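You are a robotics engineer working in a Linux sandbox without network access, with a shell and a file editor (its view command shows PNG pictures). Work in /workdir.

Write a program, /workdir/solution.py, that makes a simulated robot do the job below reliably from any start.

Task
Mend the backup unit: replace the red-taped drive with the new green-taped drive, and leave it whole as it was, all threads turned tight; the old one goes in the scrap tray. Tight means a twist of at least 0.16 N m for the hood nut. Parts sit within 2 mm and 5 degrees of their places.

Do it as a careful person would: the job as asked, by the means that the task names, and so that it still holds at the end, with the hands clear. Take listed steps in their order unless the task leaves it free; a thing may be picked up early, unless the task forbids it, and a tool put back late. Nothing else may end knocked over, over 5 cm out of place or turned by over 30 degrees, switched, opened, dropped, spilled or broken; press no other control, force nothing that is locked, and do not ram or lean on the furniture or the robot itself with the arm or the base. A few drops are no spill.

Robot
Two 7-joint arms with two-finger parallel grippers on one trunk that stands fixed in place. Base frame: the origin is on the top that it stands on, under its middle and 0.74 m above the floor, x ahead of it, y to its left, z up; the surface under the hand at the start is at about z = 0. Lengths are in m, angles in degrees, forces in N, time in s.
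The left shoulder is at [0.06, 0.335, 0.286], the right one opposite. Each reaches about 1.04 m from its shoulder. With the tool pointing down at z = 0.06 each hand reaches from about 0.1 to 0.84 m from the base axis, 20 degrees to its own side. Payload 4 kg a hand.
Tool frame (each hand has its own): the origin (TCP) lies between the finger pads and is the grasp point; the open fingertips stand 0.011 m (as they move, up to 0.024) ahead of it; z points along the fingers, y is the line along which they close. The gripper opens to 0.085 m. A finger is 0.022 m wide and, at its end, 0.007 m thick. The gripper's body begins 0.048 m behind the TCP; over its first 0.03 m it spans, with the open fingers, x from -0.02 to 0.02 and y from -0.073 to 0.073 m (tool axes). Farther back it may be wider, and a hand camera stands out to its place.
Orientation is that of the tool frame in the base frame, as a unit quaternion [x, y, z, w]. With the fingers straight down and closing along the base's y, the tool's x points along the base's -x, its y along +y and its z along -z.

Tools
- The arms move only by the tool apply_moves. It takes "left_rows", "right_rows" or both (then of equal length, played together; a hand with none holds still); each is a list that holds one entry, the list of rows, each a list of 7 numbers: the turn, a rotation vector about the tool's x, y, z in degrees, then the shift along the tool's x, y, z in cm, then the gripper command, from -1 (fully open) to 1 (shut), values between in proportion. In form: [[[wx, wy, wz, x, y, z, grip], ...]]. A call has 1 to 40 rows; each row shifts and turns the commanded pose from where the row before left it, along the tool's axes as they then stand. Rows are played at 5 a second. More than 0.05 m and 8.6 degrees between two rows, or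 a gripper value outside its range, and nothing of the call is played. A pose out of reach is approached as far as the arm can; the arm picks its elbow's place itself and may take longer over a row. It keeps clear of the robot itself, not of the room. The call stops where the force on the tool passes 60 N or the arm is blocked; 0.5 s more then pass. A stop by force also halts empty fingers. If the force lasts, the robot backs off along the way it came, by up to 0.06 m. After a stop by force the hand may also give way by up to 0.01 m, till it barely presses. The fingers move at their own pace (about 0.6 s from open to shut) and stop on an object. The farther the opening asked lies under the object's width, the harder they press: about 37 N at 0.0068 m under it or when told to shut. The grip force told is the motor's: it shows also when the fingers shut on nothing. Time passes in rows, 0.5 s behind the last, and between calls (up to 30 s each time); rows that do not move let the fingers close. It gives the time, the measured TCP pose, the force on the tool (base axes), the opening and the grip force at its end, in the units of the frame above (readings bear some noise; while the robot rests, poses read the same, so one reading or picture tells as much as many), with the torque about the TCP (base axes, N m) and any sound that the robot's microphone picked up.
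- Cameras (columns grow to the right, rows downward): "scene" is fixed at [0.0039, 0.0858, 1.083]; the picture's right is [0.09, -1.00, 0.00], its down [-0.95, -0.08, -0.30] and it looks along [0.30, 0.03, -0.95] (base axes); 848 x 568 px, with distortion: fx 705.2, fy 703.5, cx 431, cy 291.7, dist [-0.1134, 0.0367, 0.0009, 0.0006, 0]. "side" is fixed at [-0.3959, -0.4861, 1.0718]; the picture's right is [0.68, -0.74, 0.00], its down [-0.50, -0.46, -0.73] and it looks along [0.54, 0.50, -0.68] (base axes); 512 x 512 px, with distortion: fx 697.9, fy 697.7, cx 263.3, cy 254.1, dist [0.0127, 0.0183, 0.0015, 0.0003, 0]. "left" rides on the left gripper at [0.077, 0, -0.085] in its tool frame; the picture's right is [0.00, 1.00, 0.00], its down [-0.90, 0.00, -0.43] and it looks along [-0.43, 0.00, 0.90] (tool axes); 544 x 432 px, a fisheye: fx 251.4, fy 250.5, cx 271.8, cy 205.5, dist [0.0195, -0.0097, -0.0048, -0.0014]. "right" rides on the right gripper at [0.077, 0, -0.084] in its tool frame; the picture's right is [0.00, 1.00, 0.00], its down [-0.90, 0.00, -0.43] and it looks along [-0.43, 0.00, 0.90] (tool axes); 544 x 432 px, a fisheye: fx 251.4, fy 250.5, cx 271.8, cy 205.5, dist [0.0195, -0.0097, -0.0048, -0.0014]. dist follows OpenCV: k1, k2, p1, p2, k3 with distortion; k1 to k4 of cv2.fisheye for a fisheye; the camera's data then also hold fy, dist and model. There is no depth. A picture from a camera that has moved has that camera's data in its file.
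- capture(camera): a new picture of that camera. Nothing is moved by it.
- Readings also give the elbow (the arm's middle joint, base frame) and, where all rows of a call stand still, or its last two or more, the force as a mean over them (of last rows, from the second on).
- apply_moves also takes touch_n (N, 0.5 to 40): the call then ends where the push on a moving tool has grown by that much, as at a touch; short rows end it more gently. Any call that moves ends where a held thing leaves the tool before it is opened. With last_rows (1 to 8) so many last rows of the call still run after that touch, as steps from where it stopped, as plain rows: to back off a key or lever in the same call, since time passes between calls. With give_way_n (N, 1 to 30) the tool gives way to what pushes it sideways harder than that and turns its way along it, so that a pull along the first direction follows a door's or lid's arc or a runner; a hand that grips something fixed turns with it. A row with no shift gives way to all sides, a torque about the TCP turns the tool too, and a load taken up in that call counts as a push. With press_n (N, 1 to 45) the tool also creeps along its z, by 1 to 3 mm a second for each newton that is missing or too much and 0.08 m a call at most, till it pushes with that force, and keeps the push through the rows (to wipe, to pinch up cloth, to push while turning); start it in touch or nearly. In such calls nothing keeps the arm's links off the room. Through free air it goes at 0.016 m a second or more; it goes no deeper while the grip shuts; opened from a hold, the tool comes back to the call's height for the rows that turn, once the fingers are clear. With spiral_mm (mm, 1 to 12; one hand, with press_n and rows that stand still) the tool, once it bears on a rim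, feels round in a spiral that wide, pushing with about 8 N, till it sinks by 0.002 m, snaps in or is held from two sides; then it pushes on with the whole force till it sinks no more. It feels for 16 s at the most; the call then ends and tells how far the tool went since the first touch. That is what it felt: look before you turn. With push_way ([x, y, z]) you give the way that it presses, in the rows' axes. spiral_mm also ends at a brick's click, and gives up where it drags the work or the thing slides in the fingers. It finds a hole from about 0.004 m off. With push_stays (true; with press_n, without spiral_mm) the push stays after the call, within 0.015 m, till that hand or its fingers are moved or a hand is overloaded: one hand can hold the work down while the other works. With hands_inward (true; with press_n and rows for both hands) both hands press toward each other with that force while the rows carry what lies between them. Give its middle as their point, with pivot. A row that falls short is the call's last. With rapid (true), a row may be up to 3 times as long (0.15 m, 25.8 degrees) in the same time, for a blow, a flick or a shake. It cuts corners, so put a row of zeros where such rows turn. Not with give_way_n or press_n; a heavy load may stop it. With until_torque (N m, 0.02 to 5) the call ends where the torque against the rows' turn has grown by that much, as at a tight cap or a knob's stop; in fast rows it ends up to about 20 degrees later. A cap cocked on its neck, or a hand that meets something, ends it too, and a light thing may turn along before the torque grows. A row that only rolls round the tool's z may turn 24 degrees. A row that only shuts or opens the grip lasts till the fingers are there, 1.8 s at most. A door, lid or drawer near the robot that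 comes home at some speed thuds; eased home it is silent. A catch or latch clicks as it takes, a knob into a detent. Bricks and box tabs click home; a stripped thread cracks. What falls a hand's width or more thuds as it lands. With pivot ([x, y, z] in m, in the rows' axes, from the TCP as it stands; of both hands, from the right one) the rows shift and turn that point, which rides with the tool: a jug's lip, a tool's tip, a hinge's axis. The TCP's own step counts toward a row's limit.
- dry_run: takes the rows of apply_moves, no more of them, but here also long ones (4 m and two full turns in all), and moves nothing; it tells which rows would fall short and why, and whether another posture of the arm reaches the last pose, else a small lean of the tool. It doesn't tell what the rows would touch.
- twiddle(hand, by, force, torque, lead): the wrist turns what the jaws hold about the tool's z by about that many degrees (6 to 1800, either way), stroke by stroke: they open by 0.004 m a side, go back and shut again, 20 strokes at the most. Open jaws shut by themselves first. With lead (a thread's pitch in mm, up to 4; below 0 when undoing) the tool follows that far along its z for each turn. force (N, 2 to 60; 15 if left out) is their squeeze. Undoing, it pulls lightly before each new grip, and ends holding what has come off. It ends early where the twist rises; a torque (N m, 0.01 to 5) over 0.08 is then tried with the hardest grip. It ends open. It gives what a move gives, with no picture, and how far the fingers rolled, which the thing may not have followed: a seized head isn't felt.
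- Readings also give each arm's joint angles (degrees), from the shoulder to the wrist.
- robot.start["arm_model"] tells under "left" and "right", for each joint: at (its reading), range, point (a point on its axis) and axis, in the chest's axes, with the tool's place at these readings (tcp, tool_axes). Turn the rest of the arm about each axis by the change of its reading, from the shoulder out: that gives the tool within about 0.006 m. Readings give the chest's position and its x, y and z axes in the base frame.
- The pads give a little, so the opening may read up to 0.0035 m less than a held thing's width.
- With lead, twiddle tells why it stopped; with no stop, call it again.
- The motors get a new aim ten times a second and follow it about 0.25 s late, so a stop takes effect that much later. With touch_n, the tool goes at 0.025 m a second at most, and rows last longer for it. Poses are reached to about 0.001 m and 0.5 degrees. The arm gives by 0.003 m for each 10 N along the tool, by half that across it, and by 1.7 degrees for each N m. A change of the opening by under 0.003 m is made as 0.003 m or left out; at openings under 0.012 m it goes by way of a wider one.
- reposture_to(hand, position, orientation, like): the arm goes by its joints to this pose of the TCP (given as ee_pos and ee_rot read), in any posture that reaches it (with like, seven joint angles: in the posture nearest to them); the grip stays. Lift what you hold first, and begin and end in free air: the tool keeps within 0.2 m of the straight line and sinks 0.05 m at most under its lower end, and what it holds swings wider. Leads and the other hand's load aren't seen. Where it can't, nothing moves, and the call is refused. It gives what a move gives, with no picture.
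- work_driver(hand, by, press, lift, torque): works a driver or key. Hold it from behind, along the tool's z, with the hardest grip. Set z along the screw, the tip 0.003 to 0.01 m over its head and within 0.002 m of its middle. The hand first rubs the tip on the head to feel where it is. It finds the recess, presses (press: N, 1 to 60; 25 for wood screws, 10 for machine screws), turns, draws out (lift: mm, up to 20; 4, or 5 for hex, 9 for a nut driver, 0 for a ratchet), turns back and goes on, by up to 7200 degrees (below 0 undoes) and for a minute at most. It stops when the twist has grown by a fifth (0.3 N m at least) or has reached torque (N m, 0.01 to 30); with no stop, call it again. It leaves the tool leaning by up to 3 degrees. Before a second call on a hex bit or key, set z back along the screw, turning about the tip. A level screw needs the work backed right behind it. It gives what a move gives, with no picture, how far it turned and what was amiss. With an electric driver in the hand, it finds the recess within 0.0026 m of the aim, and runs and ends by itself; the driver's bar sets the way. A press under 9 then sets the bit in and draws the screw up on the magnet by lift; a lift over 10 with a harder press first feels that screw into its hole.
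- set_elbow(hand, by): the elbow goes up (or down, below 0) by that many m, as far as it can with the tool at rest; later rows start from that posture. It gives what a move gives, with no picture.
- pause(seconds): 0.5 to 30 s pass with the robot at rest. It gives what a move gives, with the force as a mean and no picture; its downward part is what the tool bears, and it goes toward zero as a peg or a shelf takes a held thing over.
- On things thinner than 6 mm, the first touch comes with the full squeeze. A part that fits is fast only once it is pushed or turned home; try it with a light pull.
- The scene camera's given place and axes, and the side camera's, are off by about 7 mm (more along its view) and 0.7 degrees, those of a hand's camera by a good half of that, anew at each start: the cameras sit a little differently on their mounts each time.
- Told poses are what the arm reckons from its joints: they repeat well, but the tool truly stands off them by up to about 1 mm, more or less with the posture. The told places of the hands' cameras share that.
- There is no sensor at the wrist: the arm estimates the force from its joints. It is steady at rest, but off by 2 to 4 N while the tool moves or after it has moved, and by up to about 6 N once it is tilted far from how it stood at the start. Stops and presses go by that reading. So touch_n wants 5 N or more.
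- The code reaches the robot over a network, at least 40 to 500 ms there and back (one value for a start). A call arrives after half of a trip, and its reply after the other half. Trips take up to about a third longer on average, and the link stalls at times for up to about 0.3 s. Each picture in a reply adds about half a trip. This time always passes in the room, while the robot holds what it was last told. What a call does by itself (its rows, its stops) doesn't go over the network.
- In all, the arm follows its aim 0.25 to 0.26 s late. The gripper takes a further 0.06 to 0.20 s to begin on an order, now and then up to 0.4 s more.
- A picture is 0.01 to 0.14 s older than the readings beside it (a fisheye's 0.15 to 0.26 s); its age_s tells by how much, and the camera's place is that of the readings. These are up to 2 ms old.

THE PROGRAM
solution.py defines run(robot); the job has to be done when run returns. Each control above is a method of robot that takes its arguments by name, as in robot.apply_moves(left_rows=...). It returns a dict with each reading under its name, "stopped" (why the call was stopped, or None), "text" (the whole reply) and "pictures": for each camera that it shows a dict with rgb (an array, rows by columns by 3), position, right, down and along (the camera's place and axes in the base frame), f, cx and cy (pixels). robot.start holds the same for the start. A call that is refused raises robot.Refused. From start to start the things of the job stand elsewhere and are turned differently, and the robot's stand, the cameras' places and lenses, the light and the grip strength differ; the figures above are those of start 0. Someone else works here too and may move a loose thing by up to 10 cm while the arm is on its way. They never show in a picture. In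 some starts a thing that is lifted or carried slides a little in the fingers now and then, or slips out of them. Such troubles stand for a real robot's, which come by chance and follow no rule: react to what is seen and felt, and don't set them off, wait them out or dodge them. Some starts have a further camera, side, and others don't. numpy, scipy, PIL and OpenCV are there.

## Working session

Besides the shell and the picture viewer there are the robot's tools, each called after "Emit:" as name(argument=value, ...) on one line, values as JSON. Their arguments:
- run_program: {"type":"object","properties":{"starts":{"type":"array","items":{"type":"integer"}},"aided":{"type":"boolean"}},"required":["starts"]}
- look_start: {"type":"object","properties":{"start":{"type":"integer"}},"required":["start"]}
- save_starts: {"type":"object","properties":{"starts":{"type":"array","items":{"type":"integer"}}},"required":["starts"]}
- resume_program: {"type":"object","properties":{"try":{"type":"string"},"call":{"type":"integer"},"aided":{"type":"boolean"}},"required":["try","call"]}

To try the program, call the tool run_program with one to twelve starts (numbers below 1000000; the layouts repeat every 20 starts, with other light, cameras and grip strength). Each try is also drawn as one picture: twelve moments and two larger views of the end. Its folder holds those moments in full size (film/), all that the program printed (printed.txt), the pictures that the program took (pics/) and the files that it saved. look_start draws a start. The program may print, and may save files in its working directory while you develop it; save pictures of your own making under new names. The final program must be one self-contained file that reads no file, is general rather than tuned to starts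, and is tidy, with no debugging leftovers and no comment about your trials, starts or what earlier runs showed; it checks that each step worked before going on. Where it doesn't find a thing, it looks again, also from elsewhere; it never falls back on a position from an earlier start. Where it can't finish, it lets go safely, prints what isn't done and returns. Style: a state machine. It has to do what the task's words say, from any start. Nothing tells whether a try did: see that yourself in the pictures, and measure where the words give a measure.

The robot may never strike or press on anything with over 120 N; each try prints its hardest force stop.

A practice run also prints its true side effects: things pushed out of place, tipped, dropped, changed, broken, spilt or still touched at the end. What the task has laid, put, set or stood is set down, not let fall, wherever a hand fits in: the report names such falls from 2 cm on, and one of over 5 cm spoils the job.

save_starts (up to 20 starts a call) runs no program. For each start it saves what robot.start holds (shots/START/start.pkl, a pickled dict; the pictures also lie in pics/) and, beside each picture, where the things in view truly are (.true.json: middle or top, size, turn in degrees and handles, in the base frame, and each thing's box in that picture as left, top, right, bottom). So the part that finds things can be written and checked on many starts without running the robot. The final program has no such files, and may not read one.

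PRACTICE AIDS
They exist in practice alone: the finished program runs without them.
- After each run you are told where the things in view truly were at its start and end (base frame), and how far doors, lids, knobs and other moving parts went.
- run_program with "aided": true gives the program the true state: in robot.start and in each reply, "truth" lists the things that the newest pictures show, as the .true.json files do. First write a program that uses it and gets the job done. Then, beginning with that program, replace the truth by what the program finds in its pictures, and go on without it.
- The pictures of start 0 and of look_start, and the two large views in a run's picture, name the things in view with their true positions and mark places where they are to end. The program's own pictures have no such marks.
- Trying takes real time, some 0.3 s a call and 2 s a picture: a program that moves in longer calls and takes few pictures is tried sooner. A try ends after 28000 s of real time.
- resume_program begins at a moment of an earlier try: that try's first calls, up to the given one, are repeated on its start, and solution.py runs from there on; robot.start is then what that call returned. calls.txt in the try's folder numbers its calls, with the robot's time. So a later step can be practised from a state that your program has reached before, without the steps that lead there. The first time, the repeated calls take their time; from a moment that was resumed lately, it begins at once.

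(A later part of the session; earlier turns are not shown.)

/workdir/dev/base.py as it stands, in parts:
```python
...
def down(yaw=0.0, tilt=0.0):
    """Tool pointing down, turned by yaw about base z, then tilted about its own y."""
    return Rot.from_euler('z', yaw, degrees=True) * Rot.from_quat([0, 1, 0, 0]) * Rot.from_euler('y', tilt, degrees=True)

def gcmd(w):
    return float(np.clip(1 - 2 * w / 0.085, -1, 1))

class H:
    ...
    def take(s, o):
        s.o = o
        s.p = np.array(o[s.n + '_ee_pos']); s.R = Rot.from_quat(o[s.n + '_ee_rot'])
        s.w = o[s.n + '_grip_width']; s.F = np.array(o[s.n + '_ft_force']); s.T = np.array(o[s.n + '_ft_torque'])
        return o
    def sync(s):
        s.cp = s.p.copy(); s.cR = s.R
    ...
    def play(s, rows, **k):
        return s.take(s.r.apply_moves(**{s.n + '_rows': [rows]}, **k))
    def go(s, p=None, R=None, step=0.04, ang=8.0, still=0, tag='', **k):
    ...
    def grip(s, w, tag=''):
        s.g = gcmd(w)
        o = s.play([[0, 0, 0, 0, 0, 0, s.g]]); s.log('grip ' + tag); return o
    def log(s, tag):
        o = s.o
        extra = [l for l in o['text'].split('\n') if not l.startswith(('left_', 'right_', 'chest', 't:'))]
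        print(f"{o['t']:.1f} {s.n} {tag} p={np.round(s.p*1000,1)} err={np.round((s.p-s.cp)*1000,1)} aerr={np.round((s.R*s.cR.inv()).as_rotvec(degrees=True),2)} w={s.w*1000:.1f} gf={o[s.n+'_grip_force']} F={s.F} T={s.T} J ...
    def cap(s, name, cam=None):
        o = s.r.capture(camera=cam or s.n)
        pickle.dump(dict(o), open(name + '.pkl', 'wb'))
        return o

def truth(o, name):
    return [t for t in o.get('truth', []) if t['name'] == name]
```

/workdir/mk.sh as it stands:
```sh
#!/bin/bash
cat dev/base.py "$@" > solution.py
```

View /workdir/runs/002_start0/film.png

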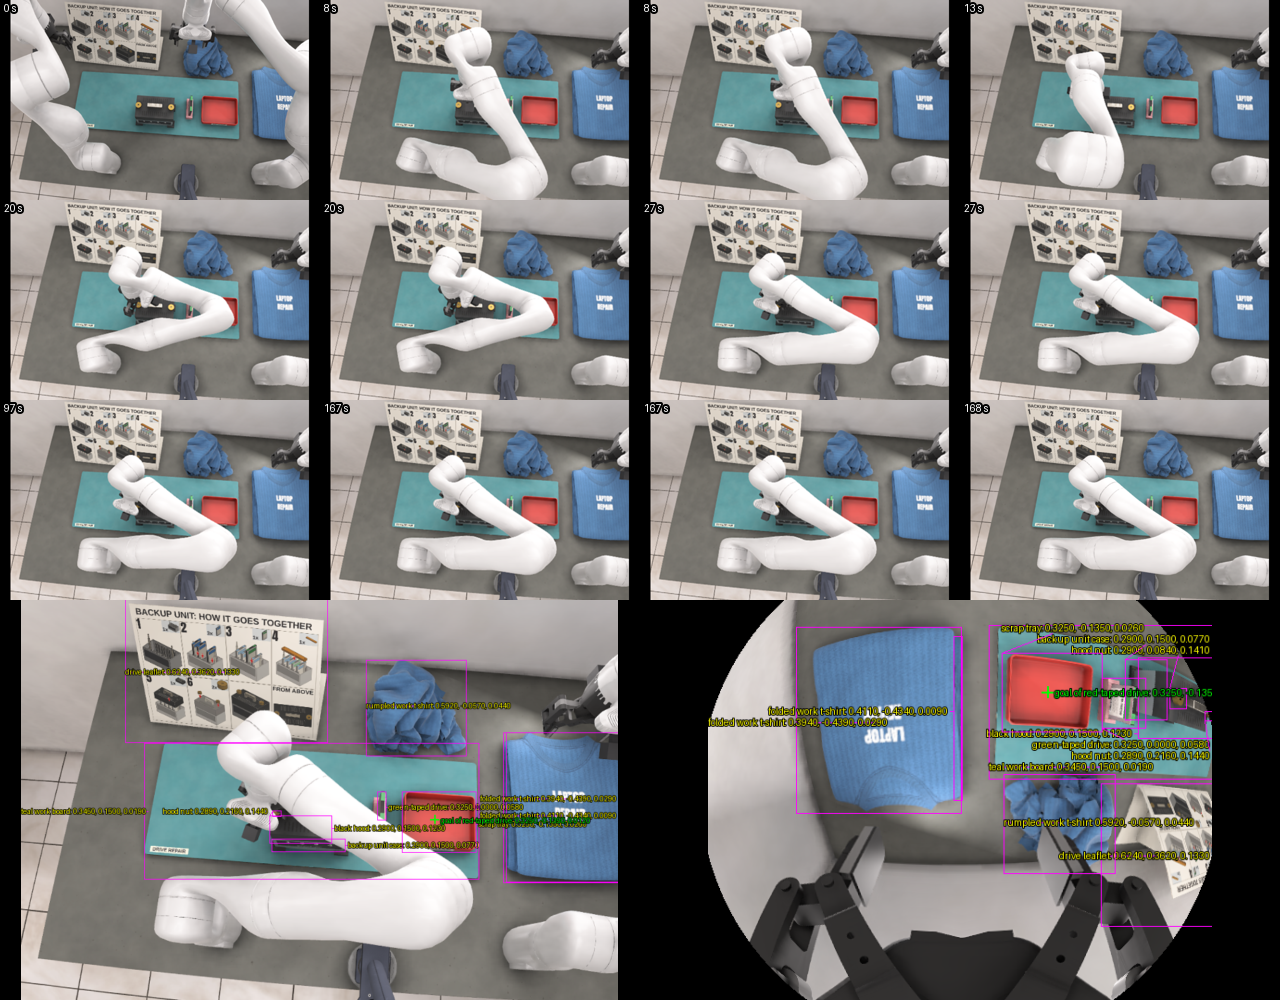

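```bash
cd /workdir; cat > show.py <<'E'
import sys,pickle,cv2,numpy as np,os
# show.py out scale cols files...
out=sys.argv[1]; sc=float(sys.argv[2]); cols=int(sys.argv[3]); L=[]
for f in sys.argv[4:]:
    crop=None
    if '@' in f: f,c=f.split('@'); crop=list(map(int,c.split(',')))
    if f.endswith('.pkl'):
        o=pickle.load(open(f,'rb')); im=list(o['pictures'].values())[0]['rgb'][:,:,::-1]
    else: im=cv2.imread(f)
    if crop: im=im[crop[1]:crop[3],crop[0]:crop[2]]
    im=cv2.resize(np.ascontiguousarray(im),None,fx=sc,fy=sc,interpolation=cv2.INTER_CUBIC)
    cv2.putText(im,os.path.basename(f)[:-4],(3,14),0,0.5,(0,255,255),1)
    L.append(im)
h=max(i.shape[0] for i in L);w=max(i.shape[1] for i in L)
L=[cv2.copyMakeBorder(i,0,h-i.shape[0],0,w-i.shape[1],0) for i in L]
while len(L)%cols: L.append(0*L[0])
cv2.imwrite(out,np.vstack([np.hstack(L[j:j+cols]) for j in range(0,len(L),cols)]))
E
R=runs/002_start0; python3 show.py a.png 1.15 3 $R/a0.pkl $R/a1.pkl $R/a2.pkl $R/a3.pkl $R/a5.pkl $R/a7_1.pkl
```

```text
(no output)
```

View /workdir/a.png

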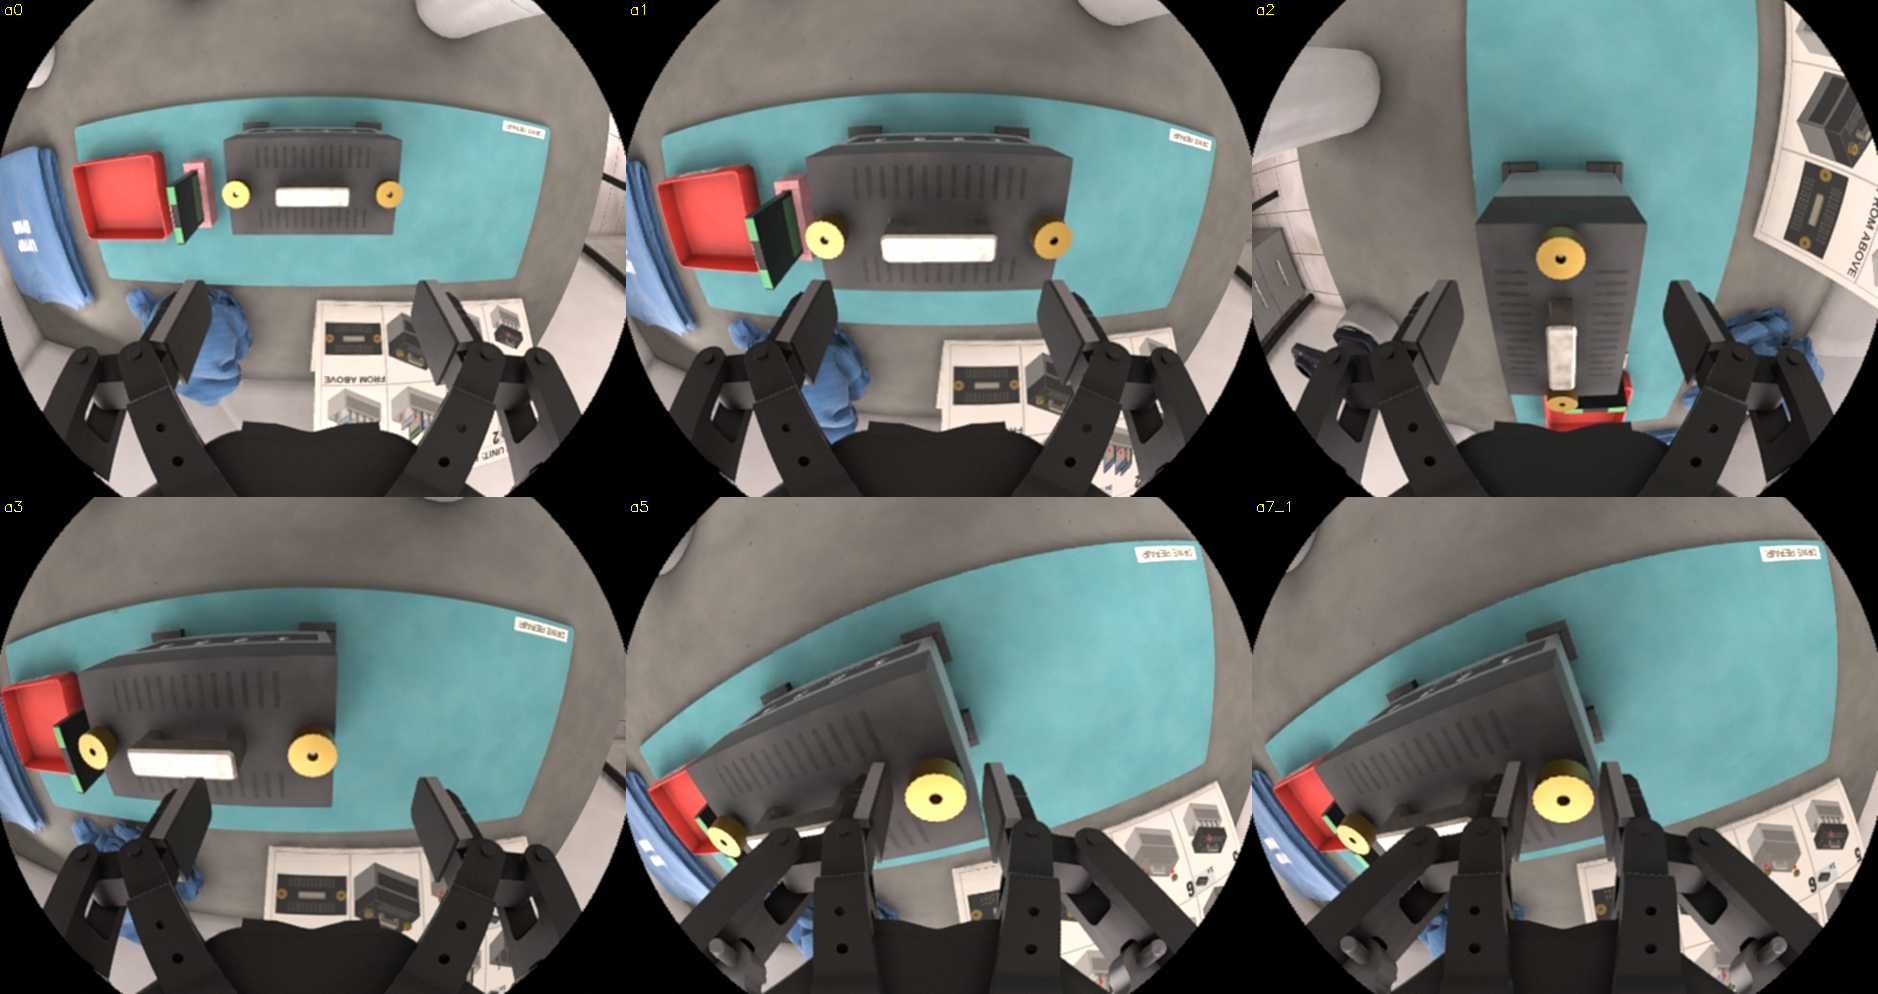

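```bash
cd /workdir; cat > dev/e2.py <<'E'
import time
def run(robot):
    L = H(robot, 'left'); Rr = H(robot, 'right')
    c = np.array(truth(robot.start, 'black hood')[0]['centre'])
    L.go([0.38, 0.60, 0.40], down(0))
    A = Rr
    A.go([c[0], c[1]-0.1, 0.30], down(90)); A.cap('a0')
    A.go([c[0], c[1], 0.22], down(90)); A.cap('a1')
    n = np.array([c[0], c[1]-0.066, 0.19])
    A.go(n, down(90)); A.cap('a2')
    for i in range(4):
        A.go(A.cp + (n - A.p), tag='corr')
    for i in range(4):
        A.go(A.cp + [0.0003,0,0], tag='small')
    for i in range(4):
        A.go(A.cp - [0.0003,0,0], tag='small')
    A.grip(0.04)
    A.go(A.cp - [0,0,0.032], step=0.01); A.cap('a3')
    for i in range(6):
        t=time.time()
        o = A.take(robot.twiddle(hand='right', by=-1800, force=30, lead=-0.8, torque=0.5)); A.log('tw'); print(time.time()-t, truth(o,'hood nut'))
        A.cap('a7_%d' % i)
        if A.w < 0.026: break
    A.sync(); A.g = gcmd(0.015)
    A.go(A.cp + [0,0,0.03], step=0.01); A.cap('a8')
E
./mk.sh dev/e2.py
```

```text
(no output)
```

Emit:
run_program(starts=[0], aided=true)

```text
start 0: the program ran to its end; ended at 252 s after 32 calls; force stops 0; side effects: bu nut is still touched; picture: runs/003_start0/film.png
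truly, at the start (base frame, m): black hood middle [0.29, 0.15, 0.123], turned -90.0 degrees; green-taped drive middle [0.325, 0.0, 0.058], turned -90.0 degrees; hood nut middle [0.29, 0.216, 0.141], turned -90.0 degrees; hood nut middle [0.29, 0.084, 0.141], turned -90.0 degrees; scrap top [0.325, -0.135, 0.012], turned -90.0 degrees; rumpled work t-shirt middle [0.592, -0.057, 0.044], its own corners (two of the hem, then the upper outer ends) [[0.498, -0.065, 0.003], [0.602, -0.039, 0.002], [0.511, -0.186, 0.012], [0.523, 0.002, 0.001]], the middle of its top edge [0.702, -0.089, 0.005], 12% lying open; drive leaflet middle [0.624, 0.362, 0.133], turned -93.0 degrees; backup unit case middle [0.29, 0.15, 0.077], turned -90.0 degrees; teal work board middle [0.345, 0.15, 0.019], turned -90.0 degrees; scrap tray middle [0.325, -0.135, 0.026], turned -90.0 degrees
truly, at the end (base frame, m): black hood middle [0.29, 0.15, 0.123], turned -90.0 degrees; green-taped drive middle [0.325, 0.0, 0.058], turned -90.0 degrees; hood nut middle [0.29, 0.216, 0.141], turned -90.0 degrees; hood nut middle [0.29, 0.084, 0.181], turned 89.0 degrees; scrap top [0.325, -0.135, 0.012], turned -90.0 degrees; backup unit case middle [0.29, 0.15, 0.077], turned -90.0 degrees; teal work board middle [0.345, 0.15, 0.019], turned -90.0 degrees; scrap tray middle [0.325, -0.135, 0.026], turned -90.0 degrees; rumpled work t-shirt middle [0.592, -0.057, 0.044], its own corners (two of the hem, then the upper outer ends) [[0.498, -0.065, 0.003], [0.602, -0.039, 0.002], [0.511, -0.186, 0.012], [0.523, 0.002, 0.001]], the middle of its top edge [0.702, -0.089, 0.005], 12% lying open; drive leaflet middle [0.624, 0.362, 0.133], turned -93.0 degrees
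8  84.2 160.1] err=[ 0.2 -0.6  1.8] aerr=[ 0.65 -0.   -0.16] w=34.0 gf=0.0 F=[ 1.3 -0.8  0.4] T=[0.09 0.24 0.16] J=[23.5, 49.7, -68.7, 92.9, 48.5, 71.4, 168.1] stop=None pics=[] ['fingers rolled: -720.0', 'strokes: 5']
49.43310332298279 [{'name': 'hood nut', 'centre': [0.29, 0.216, 0.141], 'size': [0.023, 0.023, 0.016], 'yaw': -90.0, 'tilt': 0, 'foot_top_z': [0.133, 0.149]}, {'name': 'hood nut', 'centre': [0.29, 0.084, 0.143], 'size': [0.023, 0.023, 0.016], 'yaw': -90.0, 'tilt': 0, 'foot_top_z': [0.135, 0.151]}]
161.7 right tw p=[290.   84.1 161.5] err=[ 0.4 -0.7  3.2] aerr=[ 0.32  0.32 -0.16] w=34.0 gf=0.1 F=[0.8 0.1 0.6] T=[-0.03  0.12  0.19] J=[23.8, 49.2, -67.7, 92.4, 47.3, 71.4, 169.2] stop=None pics=[] ['fingers rolled: -720.0', 'strokes: 5']
41.62825608253479 [{'name': 'hood nut', 'centre': [0.29, 0.216, 0.141], 'size': [0.023, 0.023, 0.016], 'yaw': -90.0, 'tilt': 0, 'foot_top_z': [0.133, 0.149]}, {'name': 'hood nut', 'centre': [0.29, 0.084, 0.144], 'size': [0.023, 0.023, 0.016], 'yaw': -90.0, 'tilt': 0, 'foot_top_z': [0.136, 0.152]}]
230.7 right tw p=[290.   84.3 163. ] err=[ 0.4 -0.5  4.7] aerr=[-0.41  0.41 -0.16] w=34.0 gf=0.0 F=[-0.4 -1.5 -0.6] T=[0.27 0.06 0.29] J=[24.4, 49.2, -67.3, 91.5, 46.7, 72.3, 169.8] stop=None pics=[] ['fingers rolled: -720.0', 'strokes: 5']
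43.765491247177124 [{'name': 'hood nut', 'centre': [0.29, 0.216, 0.141], 'size': [0.023, 0.023, 0.016], 'yaw': -90.0, 'tilt': 0, 'foot_top_z': [0.133, 0.149]}, {'name': 'hood nut', 'centre': [0.29, 0.084, 0.146], 'size': [0.023, 0.023, 0.016], 'yaw': -91.0, 'tilt': 0, 'foot_top_z': [0.138, 0.154]}]
249.9 right tw p=[290.1  83.3 168.6] err=[ 0.5 -1.5 10.3] aerr=[-0.24  0.41 -0.32] w=22.4 gf=36.8 F=[ 1.2 -1.8  0.6] T=[ 0.16  0.15 -0.09] J=[24.1, 48.6, -67.5, 91.3, 46.1, 72.6, 170.1] stop=it has come off its thread and is still held pics=[] ['fingers rolled: -180.0', 'strokes: 2', 'stopped: it has come off its thread and is still held']
12.494390726089478 [{'name': 'hood nut', 'centre': [0.29, 0.216, 0.141], 'size': [0.023, 0.023, 0.016], 'yaw': -90.0, 'tilt': 0, 'foot_top_z': [0.133, 0.149]}, {'name': 'hood nut', 'centre': [0.29, 0.083, 0.151], 'size': [0.023, 0.023, 0.016], 'yaw': 89.0, 'tilt': 1, 'foot_top_z': [0.143, 0.16]}]
251.6 right go  p=[289.8  83.6 198.6] err=[-0.3  0.3  0. ] aerr=[0. 0. 0.] w=22.4 gf=36.5 F=[0.1 0.2 0. ] T=[-0.06  0.03  0.  ] J=[23.7, 46.6, -69.2, 88.5, 43.9, 76.3, 171.8] stop=None pics=[] ["right joints allow a turn about the tool's z of: [360.0, -20.0]"]
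```

```bash
cd /workdir; R=$(ls -d runs/* | tail -1); echo $R; sed 's/\[.\{0,8\}joints allow[^]]*\]"//; s/"right joints allow[^]]*\]"//' $R/printed.txt
```

```text
runs/003_start0
1.3 left go  p=[379.8 600.  400.2] err=[-0.2  0.   0.2] aerr=[-0.11  0.11  0.  ] w=85.2 gf=0.1 F=[-0.8  0.2  1.2] T=[-0.04 -0.07  0.06] J=[-15.3, 15.6, 35.6, 73.4, -9.0, 93.9, -130.7] stop=None pics=[] ]
4.4 right go  p=[289.9  50.  299.7] err=[-0.1  0.  -0.3] aerr=[0.08 0.08 0.16] w=85.2 gf=0.1 F=[1.3 0.  0.6] T=[0.14 0.11 0.07] J=[16.5, 40.6, -80.4, 82.8, 39.8, 89.1, 175.6] stop=None pics=[] ]
6.5 right go  p=[289.8 149.6 218.8] err=[-0.2 -0.4 -1.2] aerr=[-0.08 -0.08  0.  ] w=85.2 gf=0.0 F=[ 1.7 -0.7  0.1] T=[0.11 0.09 0.13] J=[32.5, 53.5, -73.5, 74.0, 50.6, 87.0, 170.1] stop=None pics=[] ]
8.0 right go  p=[289.9  83.  189.9] err=[-0.1 -1.  -0.1] aerr=[ 0.16 -0.32  0.  ] w=85.2 gf=0.1 F=[ 1.2 -0.7  1.7] T=[0.16 0.3  0.15] J=[22.1, 51.0, -75.7, 90.2, 50.4, 78.7, 166.8] stop=None pics=[] ]
9.3 right go corr p=[290.2  84.4 189.5] err=[ 0.1 -0.6 -0.6] aerr=[-0.   -0.16  0.  ] w=85.2 gf=0.1 F=[ 0.6 -0.5  1.4] T=[0.12 0.2  0.13] J=[22.4, 51.1, -75.5, 89.7, 50.3, 79.0, 167.0] stop=None pics=[] ]
10.2 right go corr p=[290.2  84.4 189.6] err=[ 0.3 -0.2 -1. ] aerr=[-0.   -0.16  0.  ] w=85.2 gf=0.0 F=[ 0.5 -0.5  1.3] T=[0.12 0.18 0.14] J=[22.4, 51.1, -75.5, 89.7, 50.3, 79.0, 167.0] stop=None pics=[] ]
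11.2 right go corr p=[290.1  83.4 190.7] err=[ 0.4 -0.8 -0.3] aerr=[-0.   -0.16  0.  ] w=85.2 gf=0.2 F=[ 0.9 -0.9  0.7] T=[0.15 0.31 0.1 ] J=[22.2, 51.0, -75.6, 89.8, 50.2, 79.0, 167.0] stop=None pics=[] ]
12.1 right go corr p=[290.   84.5 189.4] err=[ 0.4 -0.3 -0.9] aerr=[-0.   -0.16  0.  ] w=85.2 gf=0.1 F=[0.7 0.  1. ] T=[0.02 0.21 0.13] J=[22.4, 51.1, -75.5, 89.7, 50.3, 79.0, 167.0] stop=None pics=[] ]
13.0 right go small p=[290.   84.5 189.5] err=[ 0.1 -0.3 -0.8] aerr=[-0.   -0.16  0.  ] w=85.2 gf=0.1 F=[ 0.5 -0.1  1.3] T=[0.04 0.19 0.13] J=[22.4, 51.1, -75.5, 89.7, 50.3, 79.0, 167.0] stop=None pics=[] ]
14.0 right go small p=[290.   84.5 189.4] err=[-0.2 -0.3 -0.9] aerr=[-0.   -0.16  0.  ] w=85.2 gf=0.0 F=[ 0.6 -0.1  1.1] T=[0.03 0.19 0.13] J=[22.4, 51.1, -75.5, 89.7, 50.3, 79.0, 167.0] stop=None pics=[] ]
14.9 right go small p=[291.2  84.4 189.9] err=[ 0.7 -0.4 -0.4] aerr=[-0.   -0.16  0.  ] w=85.2 gf=0.0 F=[ 1.  -0.5  0.9] T=[0.07 0.26 0.07] J=[22.4, 51.2, -75.5, 89.6, 50.3, 79.0, 167.1] stop=None pics=[] ]
15.8 right go small p=[291.2  84.5 189.8] err=[ 0.4 -0.3 -0.5] aerr=[-0.   -0.16  0.  ] w=85.2 gf=0.1 F=[ 1.1 -0.6  1. ] T=[0.08 0.28 0.07] J=[22.4, 51.2, -75.5, 89.6, 50.3, 79.0, 167.1] stop=None pics=[] ]
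16.8 right go small p=[291.2  84.5 189.8] err=[ 0.7 -0.3 -0.5] aerr=[-0.   -0.16  0.  ] w=85.2 gf=0.1 F=[ 1.2 -0.6  0.8] T=[0.08 0.28 0.07] J=[22.4, 51.2, -75.5, 89.6, 50.3, 79.0, 167.1] stop=None pics=[] ]
17.7 right go small p=[291.2  84.5 189.8] err=[ 1.  -0.3 -0.5] aerr=[-0.   -0.16  0.  ] w=85.2 gf=0.0 F=[ 1.1 -0.6  0.9] T=[0.07 0.28 0.07] J=[22.4, 51.2, -75.5, 89.6, 50.3, 79.0, 167.1] stop=None pics=[] ]
18.6 right go small p=[289.9  84.5 189.8] err=[ 0.  -0.3 -0.5] aerr=[-0.   -0.16  0.  ] w=85.2 gf=0.0 F=[ 0.4 -0.9  0.2] T=[0.15 0.17 0.05] J=[22.4, 51.1, -75.5, 89.7, 50.3, 79.0, 167.0] stop=None pics=[] ]
19.6 right go small p=[290.   84.5 189.8] err=[ 0.4 -0.3 -0.5] aerr=[-0.   -0.16  0.  ] w=85.2 gf=0.0 F=[ 0.3 -0.9  0.2] T=[0.14 0.16 0.05] J=[22.4, 51.1, -75.5, 89.7, 50.3, 79.0, 167.0] stop=None pics=[] ]
20.9 right grip  p=[289.9  84.5 189.7] err=[ 0.3 -0.3 -0.6] aerr=[-0.   -0.16  0.  ] w=40.4 gf=0.0 F=[ 0.3 -0.8  0.2] T=[0.14 0.16 0.06] J=[22.4, 51.1, -75.5, 89.7, 50.3, 79.0, 167.0] stop=None pics=[] ]
22.4 right go  p=[289.7  84.4 157.4] err=[ 0.1 -0.4 -0.9] aerr=[-0.   -0.16  0.  ] w=40.4 gf=0.1 F=[ 1.3 -1.   1.1] T=[0.1  0.13 0.12] J=[22.9, 53.3, -73.4, 92.5, 52.7, 75.3, 165.2] stop=None pics=[] ]
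92.7 right tw p=[289.8  84.2 160.1] err=[ 0.2 -0.6  1.8] aerr=[ 0.65 -0.   -0.16] w=34.0 gf=0.0 F=[ 1.3 -0.8  0.4] T=[0.09 0.24 0.16] J=[23.5, 49.7, -68.7, 92.9, 48.5, 71.4, 168.1] stop=None pics=[] ['fingers rolled: -720.0', 'strokes: 5']
49.43310332298279 [{'name': 'hood nut', 'centre': [0.29, 0.216, 0.141], 'size': [0.023, 0.023, 0.016], 'yaw': -90.0, 'tilt': 0, 'foot_top_z': [0.133, 0.149]}, {'name': 'hood nut', 'centre': [0.29, 0.084, 0.143], 'size': [0.023, 0.023, 0.016], 'yaw': -90.0, 'tilt': 0, 'foot_top_z': [0.135, 0.151]}]
161.7 right tw p=[290.   84.1 161.5] err=[ 0.4 -0.7  3.2] aerr=[ 0.32  0.32 -0.16] w=34.0 gf=0.1 F=[0.8 0.1 0.6] T=[-0.03  0.12  0.19] J=[23.8, 49.2, -67.7, 92.4, 47.3, 71.4, 169.2] stop=None pics=[] ['fingers rolled: -720.0', 'strokes: 5']
41.62825608253479 [{'name': 'hood nut', 'centre': [0.29, 0.216, 0.141], 'size': [0.023, 0.023, 0.016], 'yaw': -90.0, 'tilt': 0, 'foot_top_z': [0.133, 0.149]}, {'name': 'hood nut', 'centre': [0.29, 0.084, 0.144], 'size': [0.023, 0.023, 0.016], 'yaw': -90.0, 'tilt': 0, 'foot_top_z': [0.136, 0.152]}]
230.7 right tw p=[290.   84.3 163. ] err=[ 0.4 -0.5  4.7] aerr=[-0.41  0.41 -0.16] w=34.0 gf=0.0 F=[-0.4 -1.5 -0.6] T=[0.27 0.06 0.29] J=[24.4, 49.2, -67.3, 91.5, 46.7, 72.3, 169.8] stop=None pics=[] ['fingers rolled: -720.0', 'strokes: 5']
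43.765491247177124 [{'name': 'hood nut', 'centre': [0.29, 0.216, 0.141], 'size': [0.023, 0.023, 0.016], 'yaw': -90.0, 'tilt': 0, 'foot_top_z': [0.133, 0.149]}, {'name': 'hood nut', 'centre': [0.29, 0.084, 0.146], 'size': [0.023, 0.023, 0.016], 'yaw': -91.0, 'tilt': 0, 'foot_top_z': [0.138, 0.154]}]
249.9 right tw p=[290.1  83.3 168.6] err=[ 0.5 -1.5 10.3] aerr=[-0.24  0.41 -0.32] w=22.4 gf=36.8 F=[ 1.2 -1.8  0.6] T=[ 0.16  0.15 -0.09] J=[24.1, 48.6, -67.5, 91.3, 46.1, 72.6, 170.1] stop=it has come off its thread and is still held pics=[] ['fingers rolled: -180.0', 'strokes: 2', 'stopped: it has come off its thread and is still held']
12.494390726089478 [{'name': 'hood nut', 'centre': [0.29, 0.216, 0.141], 'size': [0.023, 0.023, 0.016], 'yaw': -90.0, 'tilt': 0, 'foot_top_z': [0.133, 0.149]}, {'name': 'hood nut', 'centre': [0.29, 0.083, 0.151], 'size': [0.023, 0.023, 0.016], 'yaw': 89.0, 'tilt': 1, 'foot_top_z': [0.143, 0.16]}]
251.6 right go  p=[289.8  83.6 198.6] err=[-0.3  0.3  0. ] aerr=[0. 0. 0.] w=22.4 gf=36.5 F=[0.1 0.2 0. ] T=[-0.06  0.03  0.  ] J=[23.7, 46.6, -69.2, 88.5, 43.9, 76.3, 171.8] stop=None pics=[] ]
```

```bash
cd /workdir; ls . dev runs; cat > dev/kin.py <<'E'
import numpy as np, pickle
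from scipy.spatial.transform import Rotation as Rot
from scipy.optimize import least_squares
s=pickle.load(open('/workdir/shots/0/start.pkl','rb'))
def fk(h,q):
    m=s['arm_model'][h]; R=np.eye(3); t=np.zeros(3); pts=[]
    for a,p,ax,qq in zip(m['at'],m['point'],m['axis'],q):
        p=np.array(p); pts.append(R@p+t)
        Ri=Rot.from_rotvec(np.array(ax)/np.linalg.norm(ax)*np.radians(qq-a)).as_matrix()
        t=t+R@(p-Ri@p); R=R@Ri
    c=np.array(s['chest position'])
    return R@np.array(m['tcp'])+t+c, R@np.array(m['tool_axes']).T, np.array(pts)+c
def ik(h,p,R,q0,w=0.002):
    m=s['arm_model'][h]; lo,hi=np.array(m['range']).T
    def f(q):
        a,b,_=fk(h,q)
        return np.r_[(a-p)*1000,(Rot.from_matrix(b)*R.inv()).as_rotvec(degrees=True)*3,w*(q-q0)]
    r=least_squares(f,np.clip(q0,lo+1,hi-1),bounds=(lo,hi)); return r.x,np.abs(r.fun[:6]).max()
if __name__=='__main__':
    def down(yaw=0.0, tilt=0.0):
        return Rot.from_euler('z', yaw, degrees=True) * Rot.from_quat([0, 1, 0, 0]) * Rot.from_euler('y', tilt, degrees=True)
    np.set_printoptions(precision=2,suppress=True,linewidth=150)
    print(fk('right',[23.7, 46.6, -69.2, 88.5, 43.9, 76.3, 171.8])[:2])
    for p in [(0.29,0.266,0.22),(0.29,0.2,0.3),(0.24,-0.016,0.16),(0.42,0.25,0.08),(0.42,0.3,0.15),(0.42,-0.1,0.03),(0.275,-0.235,0.12),(0.325,-0.285,0.12)]:
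        q,e=ik('right',np.array(p),down(-90),np.array([50,30,0,80,0,70,50.]))
        print(p,q,round(e,2),fk('right',q)[2][3])
    for tilt in (-65,65):
      for p in [(0.325,-0.325,0.05),(0.275,-0.275,0.05),(0.325,-0.125,0.05)]:
        q,e=ik('right',np.array(p),down(-90,tilt),np.array([0,30,0,100,0,70,0.]))
        print(tilt,down(-90,tilt).as_matrix()[:,2],p,q,round(e,2),fk('right',q)[2][3])
E
python3 dev/kin.py; R=runs/003_start0; python3 show.py a.png 1.15 3 $R/a0.pkl $R/a1.pkl $R/a2.pkl $R/a3.pkl $R/a7_3.pkl $R/a8.pkl
```

```text
.:
a.png
b.png
cam.py
dev
m0.png
m12.png
m18.png
m6.png
mk.sh
pics
runs
shots
show.py
solution.py
start0

dev:
base.py
e1.py
e2.py

runs:
002_start0
003_start0
(array([0.29, 0.08, 0.2 ]), array([[-0.01, -1.  , -0.01],
       [-1.  ,  0.01, -0.  ],
       [ 0.  ,  0.01, -1.  ]]))
(0.29, 0.266, 0.22) [69.7  50.55  2.67 43.74 -2.07 85.75 22.15] 0.0 [ 0.18 -0.03  0.55]
(0.29, 0.2, 0.3) [67.24 38.69  1.9  52.17 -1.19 89.16 24.26] 0.0 [ 0.17 -0.09  0.61]
(0.24, -0.016, 0.16) [ 59.98  18.44  -0.01 114.87  -0.    46.7   30.02] 0.0 [ 0.13 -0.22  0.69]
(0.42, 0.25, 0.08) [58.92 64.04  2.82 40.76 -2.63 75.24 32.99] 0.0 [ 0.26 -0.01  0.47]
(0.42, 0.3, 0.15) [  62.53   76.25  132.36    2.   -131.96  103.61   29.01] 3.88 [0.26 0.03 0.38]
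(0.42, -0.1, 0.03) [ 32.88  39.51   0.7  110.06  -0.89  30.45  58.42] 0.0 [ 0.29 -0.19  0.61]
(0.275, -0.235, 0.12) [ 29.94  10.1    7.34 139.35  -2.53  30.66  69.47] 0.0 [ 0.13 -0.3   0.7 ]
(0.325, -0.285, 0.12) [ 16.52  13.61   8.5  134.03  -3.71  32.56  84.88] 0.0 [ 0.16 -0.31  0.69]
-65 [ 0.   -0.91 -0.42] (0.325, -0.325, 0.05) [ 43.12  60.64  -5.27 115.15  44.57  71.29  -0.28] 0.0 [ 0.33 -0.08  0.49]
-65 [ 0.   -0.91 -0.42] (0.275, -0.275, 0.05) [ 50.67  61.18  -9.04 113.37  36.48  74.29  -3.26] 0.0 [ 0.3  -0.05  0.49]
-65 [ 0.   -0.91 -0.42] (0.325, -0.125, 0.05) [57.18 67.74 -7.28 80.86 30.17 95.65 10.16] 0.0 [ 0.28 -0.01  0.45]
65 [-0.    0.91 -0.42] (0.325, -0.325, 0.05) [-85.43  85.41 -60.52 115.28  19.79  52.33 107.82] 0.0 [ 0.08 -0.75  0.33]
65 [-0.    0.91 -0.42] (0.275, -0.275, 0.05) [-88.56  88.06 -59.92 127.98  28.94  42.58  99.83] 0.0 [ 0.06 -0.75  0.31]
65 [-0.    0.91 -0.42] (0.325, -0.125, 0.05) [-59.5   91.09 -60.02 134.18  50.17  11.18  66.72] 0.0 [ 0.27 -0.7   0.28]
```

View /workdir/a.png

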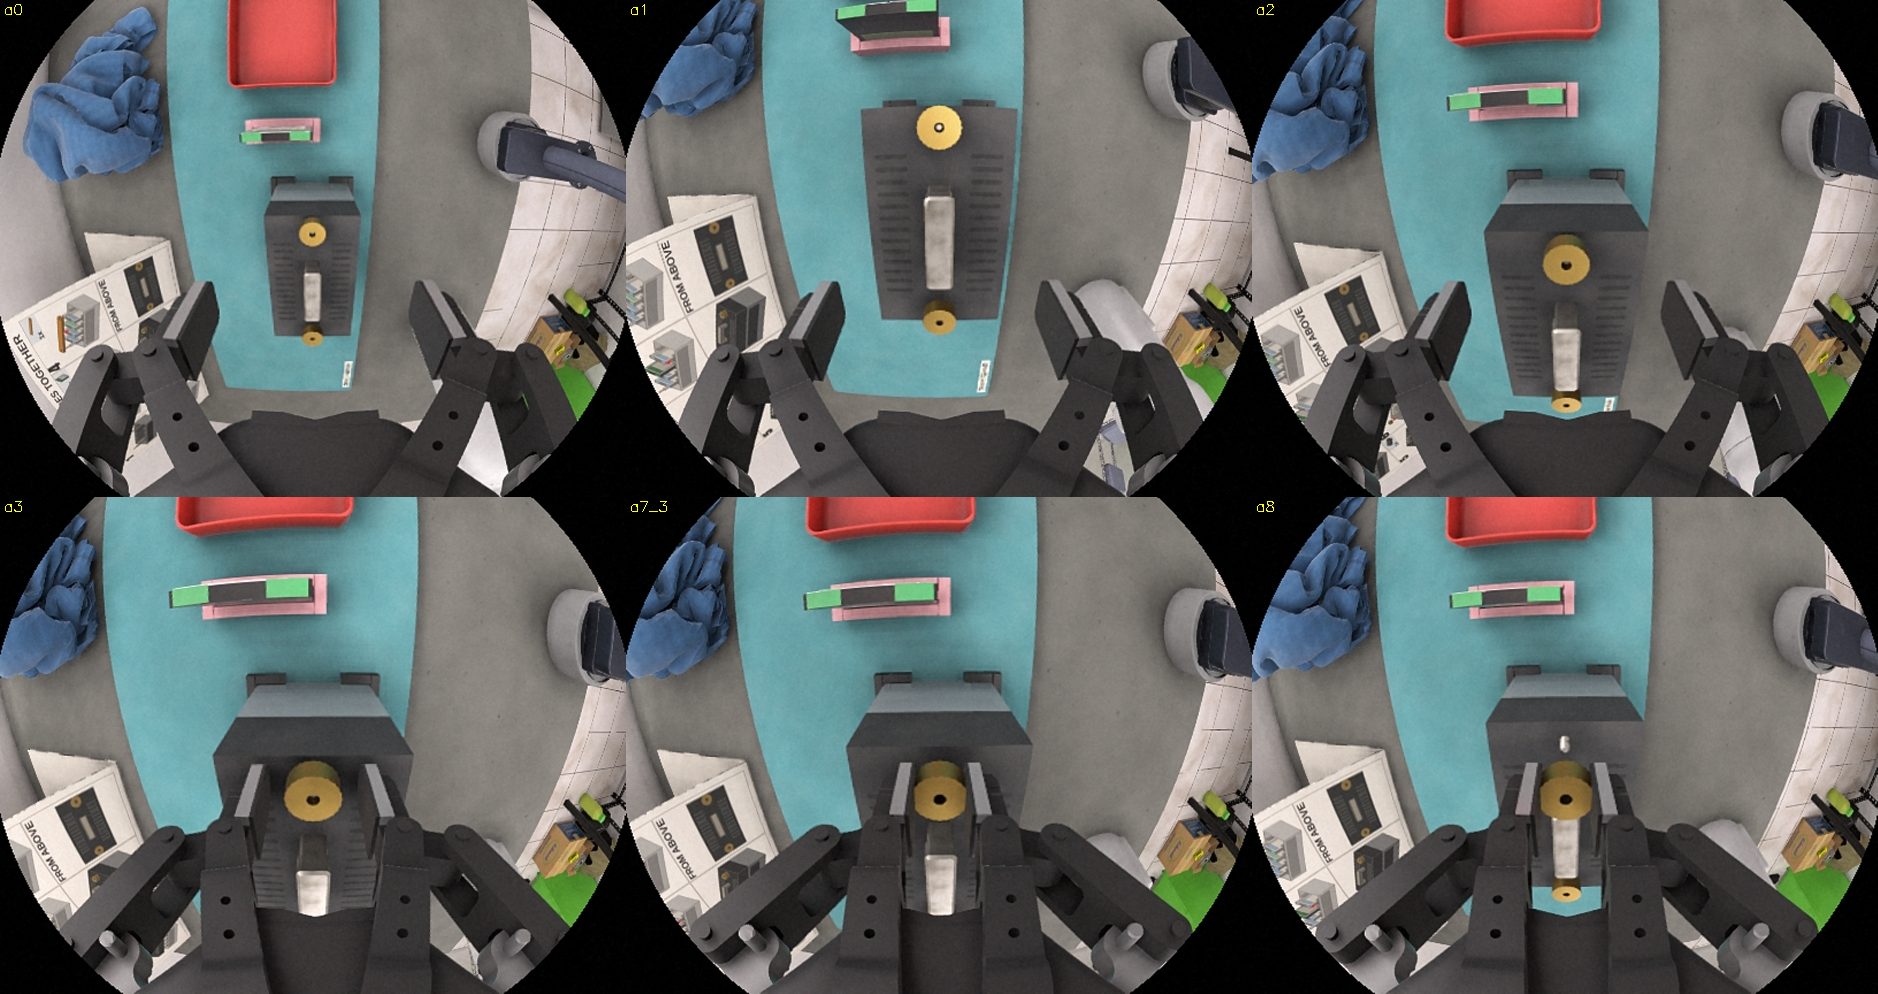

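```bash
cd /workdir; python3 - <<'E'
s=open('dev/base.py').read()
s=s.replace('''if not l.startswith(('left_', 'right_', 'chest', 't:'))]''','''if not l.startswith(('left_', 'right_', 'chest', 't:', 'left joints', 'right joints'))]''')
s=s.replace(''' J={o[s.n+'_joint angles']} stop={o['stopped']} pics={list(o.get('pictures',{}))} {extra}''',''' J={[round(j) for j in o[s.n+'_joint angles']]} {extra}''')
s+='''
def tr(o, *names):
    for t in o.get('truth', []):
        if any(n in t['name'] for n in names): print('    T', t['name'], t.get('centre'), t.get('size'), t.get('yaw'), t.get('tilt'), t.get('foot_top_z'))
def roll(A, deg, dz=0.0, g=None, **k):
    n = int(math.ceil(abs(deg) / 24))
    return [[0, 0, deg / n, 0, 0, dz * 100 / n, A.g if g is None else g]] * n
'''
open('dev/base.py','w').write(s)
E
cat > dev/e3.py <<'E'
import time
def undo(A, n, tag):
    A.go([n[0], n[1], 0.19], down(-90)); A.grip(0.034)
    A.go([n[0], n[1], 0.158], step=0.01)
    A.play(roll(A, 120)); A.log('wind')
    gs, go = gcmd(0.015), gcmd(0.034)
    for i in range(7):
        t = time.time()
        A.play([[0,0,0,0,0,0,gs]] + roll(A, -240, -0.0008*240/360, gs) + [[0,0,0,0,0,0,gs]]); A.log('turn')
        o = A.play([[0,0,0,0,0,0,go]] + roll(A, 240 if i < 6 else 120, 0, go)); A.log('back'); print(time.time()-t)
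    tr(A.cap(tag + 'mid'), 'nut')
    for i in range(3):
        o = A.take(A.r.twiddle(hand='right', by=-720, force=30, lead=-0.8, torque=0.5)); A.log('tw')
        if A.w < 0.026: break
    A.sync(); A.g = gcmd(0.015)
    A.go([n[0], n[1], 0.20], down(-90), step=0.01); tr(A.cap(tag + 'off'), 'nut')

def lay(A, p, z, tag, w):
    A.go([p[0], p[1], A.cp[2]]); A.go([p[0], p[1], z + 0.015])
    A.go([p[0], p[1], z - 0.01], step=0.002, touch_n=6)
    A.grip(w); tr(A.cap(tag + 'laid'), 'nut', 'hood')
    A.go([p[0], p[1], z + 0.05], down(-90)); A.cap(tag + 'laid2'); A.go([p[0], p[1], 0.21])

def run(robot):
    L = H(robot, 'left'); A = H(robot, 'right')
    c = np.array(truth(robot.start, 'black hood')[0]['centre'])
    L.go([0.38, 0.62, 0.40], down(0))
    A.go([c[0], c[1]-0.2, 0.30], down(-90)); A.cap('a0')
    A.go([c[0], c[1]-0.07, 0.24], down(-90)); A.cap('a1')
    undo(A, [c[0], c[1]-0.066], 'n1')
    lay(A, [c[0]+0.14, c[1]-0.33], 0.033, 'n1', 0.04)
    A.go([c[0], c[1]+0.066, 0.21])
    undo(A, [c[0], c[1]+0.066], 'n2')
    lay(A, [c[0]+0.14, c[1]-0.28], 0.033, 'n2', 0.04)
    A.go([c[0], c[1], 0.21]); A.cap('h0'); A.go([c[0], c[1], 0.162], step=0.01)
    A.grip(0.0); A.cap('h1')
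    A.go([c[0], c[1], 0.18], step=0.004, still=3); A.cap('h2')
    A.go([c[0], c[1], 0.245], step=0.01, still=3); tr(A.cap('h3'), '')
    lay(A, [c[0]+0.13, c[1]], 0.084, 'h', 0.04)
    A.grip(0.085)
    A.go([c[0], c[1]-0.07, 0.24]); tr(A.cap('i0'), '')
    A.go([c[0], c[1]-0.03, 0.19]); A.cap('i1')
    A.go([c[0], c[1], 0.19], down(0)); A.cap('i2')
    A.go([c[0], c[1]-0.03, 0.19], down(-90))
E
./mk.sh dev/e3.py
```

```text
(no output)
```

Emit:
run_program(starts=[0], aided=true)

```text
start 0: the program ran to its end; ended at 322 s after 91 calls; force stops 0; side effects: none; picture: runs/004_start0/film.png
truly, at the start (base frame, m): black hood middle [0.29, 0.15, 0.123], turned -90.0 degrees; green-taped drive middle [0.325, 0.0, 0.058], turned -90.0 degrees; hood nut middle [0.29, 0.216, 0.141], turned -90.0 degrees; hood nut middle [0.29, 0.084, 0.141], turned -90.0 degrees; scrap top [0.325, -0.135, 0.012], turned -90.0 degrees; rumpled work t-shirt middle [0.592, -0.057, 0.044], its own corners (two of the hem, then the upper outer ends) [[0.498, -0.065, 0.003], [0.602, -0.039, 0.002], [0.511, -0.186, 0.012], [0.523, 0.002, 0.001]], the middle of its top edge [0.702, -0.089, 0.005], 12% lying open; drive leaflet middle [0.624, 0.362, 0.133], turned -93.0 degrees; backup unit case middle [0.29, 0.15, 0.077], turned -90.0 degrees; teal work board middle [0.345, 0.15, 0.019], turned -90.0 degrees; scrap tray middle [0.325, -0.135, 0.026], turned -90.0 degrees
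truly, at the end (base frame, m): clamp bar middle [0.29, 0.15, 0.125], turned -90.0 degrees; black hood middle [0.42, 0.151, 0.045], turned -90.0 degrees; blue-taped drive middle [0.291, 0.195, 0.07], turned -90.0 degrees; blue-taped drive middle [0.29, 0.165, 0.07], turned -90.0 degrees; blue-taped drive middle [0.29, 0.105, 0.07], turned -90.0 degrees; green-taped drive middle [0.325, 0.0, 0.058], turned -90.0 degrees; hood nut middle [0.432, -0.129, 0.016], turned 113.0 degrees; hood nut middle [0.43, -0.179, 0.016], turned -124.0 degrees; red-taped drive middle [0.29, 0.135, 0.07], turned -90.0 degrees; scrap top [0.325, -0.135, 0.012], turned -90.0 degrees; backup unit case middle [0.29, 0.15, 0.077], turned -90.0 degrees; teal work board middle [0.345, 0.15, 0.019], turned -90.0 degrees; scrap tray middle [0.325, -0.135, 0.026], turned -90.0 degrees; rumpled work t-shirt middle [0.592, -0.057, 0.044], its own corners (two of the hem, then the upper outer ends) [[0.498, -0.065, 0.003], [0.602, -0.039, 0.002], [0.511, -0.186, 0.012], [0.523, 0.002, 0.001]], the middle of its top edge [0.702, -0.089, 0.005], 12% lying open; drive leaflet middle [0.624, 0.362, 0.133], turned -93.0 degrees
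, 0.074] -90.0 0 [0.008, 0.082]
    T hood nut [0.432, -0.129, 0.016] [0.023, 0.023, 0.016] 113.0 0 [0.008, 0.024]
    T hood nut [0.43, -0.179, 0.016] [0.023, 0.023, 0.016] -124.0 0 [0.008, 0.024]
308.4 right go  p=[419.7 150.  134.1] err=[-0.3  0.   0.1] aerr=[0.16 0.   0.16] w=40.0 gf=0.0 F=[ 0.  -1.  -0.1] T=[ 0.    0.04 -0.06] J=[51, 48, -4, 66, 3, 66, 35] []
309.9 right go  p=[419.1 150.  210.3] err=[-0.9  0.   0.3] aerr=[ 0.08 -0.08  0.16] w=40.0 gf=0.1 F=[ 1.  -0.5 -0.9] T=[0.07 0.2  0.1 ] J=[51, 44, -4, 59, 3, 77, 35] []
311.2 right grip  p=[419.4 150.  210. ] err=[-0.6  0.   0. ] aerr=[ 0.16  0.   -0.32] w=85.2 gf=0.1 F=[ 1.3 -0.6 -0.5] T=[0.1  0.21 0.11] J=[51, 44, -4, 58, 3, 77, 35] []
312.9 right go  p=[289.2  80.3 240. ] err=[-0.8  0.3  0. ] aerr=[ 0.08 -0.08 -0.32] w=85.2 gf=0.0 F=[0.3 0.2 0.2] T=[-0.04  0.15  0.16] J=[56, 25, -6, 87, 3, 68, 26] []
    T clamp bar [0.29, 0.15, 0.125] [0.146, 0.024, 0.01] -90.0 0 [0.12, 0.13]
    T black hood [0.42, 0.151, 0.045] [0.156, 0.092, 0.074] -90.0 0 [0.008, 0.082]
    T blue-taped drive [0.291, 0.195, 0.07] [0.01, 0.07, 0.1] -90.0 0 [0.02, 0.12]
    T blue-taped drive [0.29, 0.165, 0.07] [0.01, 0.07, 0.1] -90.0 0 [0.02, 0.12]
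    T blue-taped drive [0.29, 0.105, 0.07] [0.01, 0.07, 0.1] -90.0 0 [0.02, 0.12]
    T green-taped drive [0.325, 0.0, 0.058] [0.01, 0.07, 0.1] -90.0 0 [0.008, 0.108]
    T hood nut [0.432, -0.129, 0.016] [0.023, 0.023, 0.016] 113.0 0 [0.008, 0.024]
    T hood nut [0.43, -0.179, 0.016] [0.023, 0.023, 0.016] -124.0 0 [0.008, 0.024]
    T red-taped drive [0.29, 0.135, 0.07] [0.01, 0.07, 0.1] -90.0 0 [0.02, 0.12]
    T scrap None [0.154, 0.119] -90.0 None None
    T backup unit case [0.29, 0.15, 0.077] [0.156, 0.092, 0.137] -90.0 0 [0.008, 0.145]
    T teal work board [0.345, 0.15, 0.019] [0.76, 0.28, 0.038] -90.0 0 [0.0, 0.038]
    T scrap tray [0.325, -0.135, 0.026] [0.16, 0.125, 0.035] -90.0 0 [0.008, 0.043]
    T rumpled work t-shirt [0.592, -0.057, 0.044] None None None None
314.5 right go  p=[289.4 120.2 189.9] err=[-0.6  0.2 -0.1] aerr=[ 0.    0.   -0.32] w=85.2 gf=0.1 F=[ 0.8 -0.8  0.6] T=[0.06 0.24 0.05] J=[60, 32, -5, 84, 3, 63, 24] []
318.0 right go  p=[290.4 150.6 189.6] err=[ 0.4  0.6 -0.4] aerr=[-0.23 -0.23  0.11] w=85.2 gf=0.0 F=[ 0.4 -1.2  0.3] T=[0.07 0.11 0.14] J=[49, 39, -28, 77, 19, 68, 101] []
321.5 right go  p=[289.3 120.6 189.7] err=[-0.7  0.6 -0.3] aerr=[-0.08  0.08 -0.  ] w=85.2 gf=0.1 F=[ 0.9 -0.5  0.3] T=[0.11 0.15 0.06] J=[59, 33, -6, 84, 4, 63, 24] []
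```

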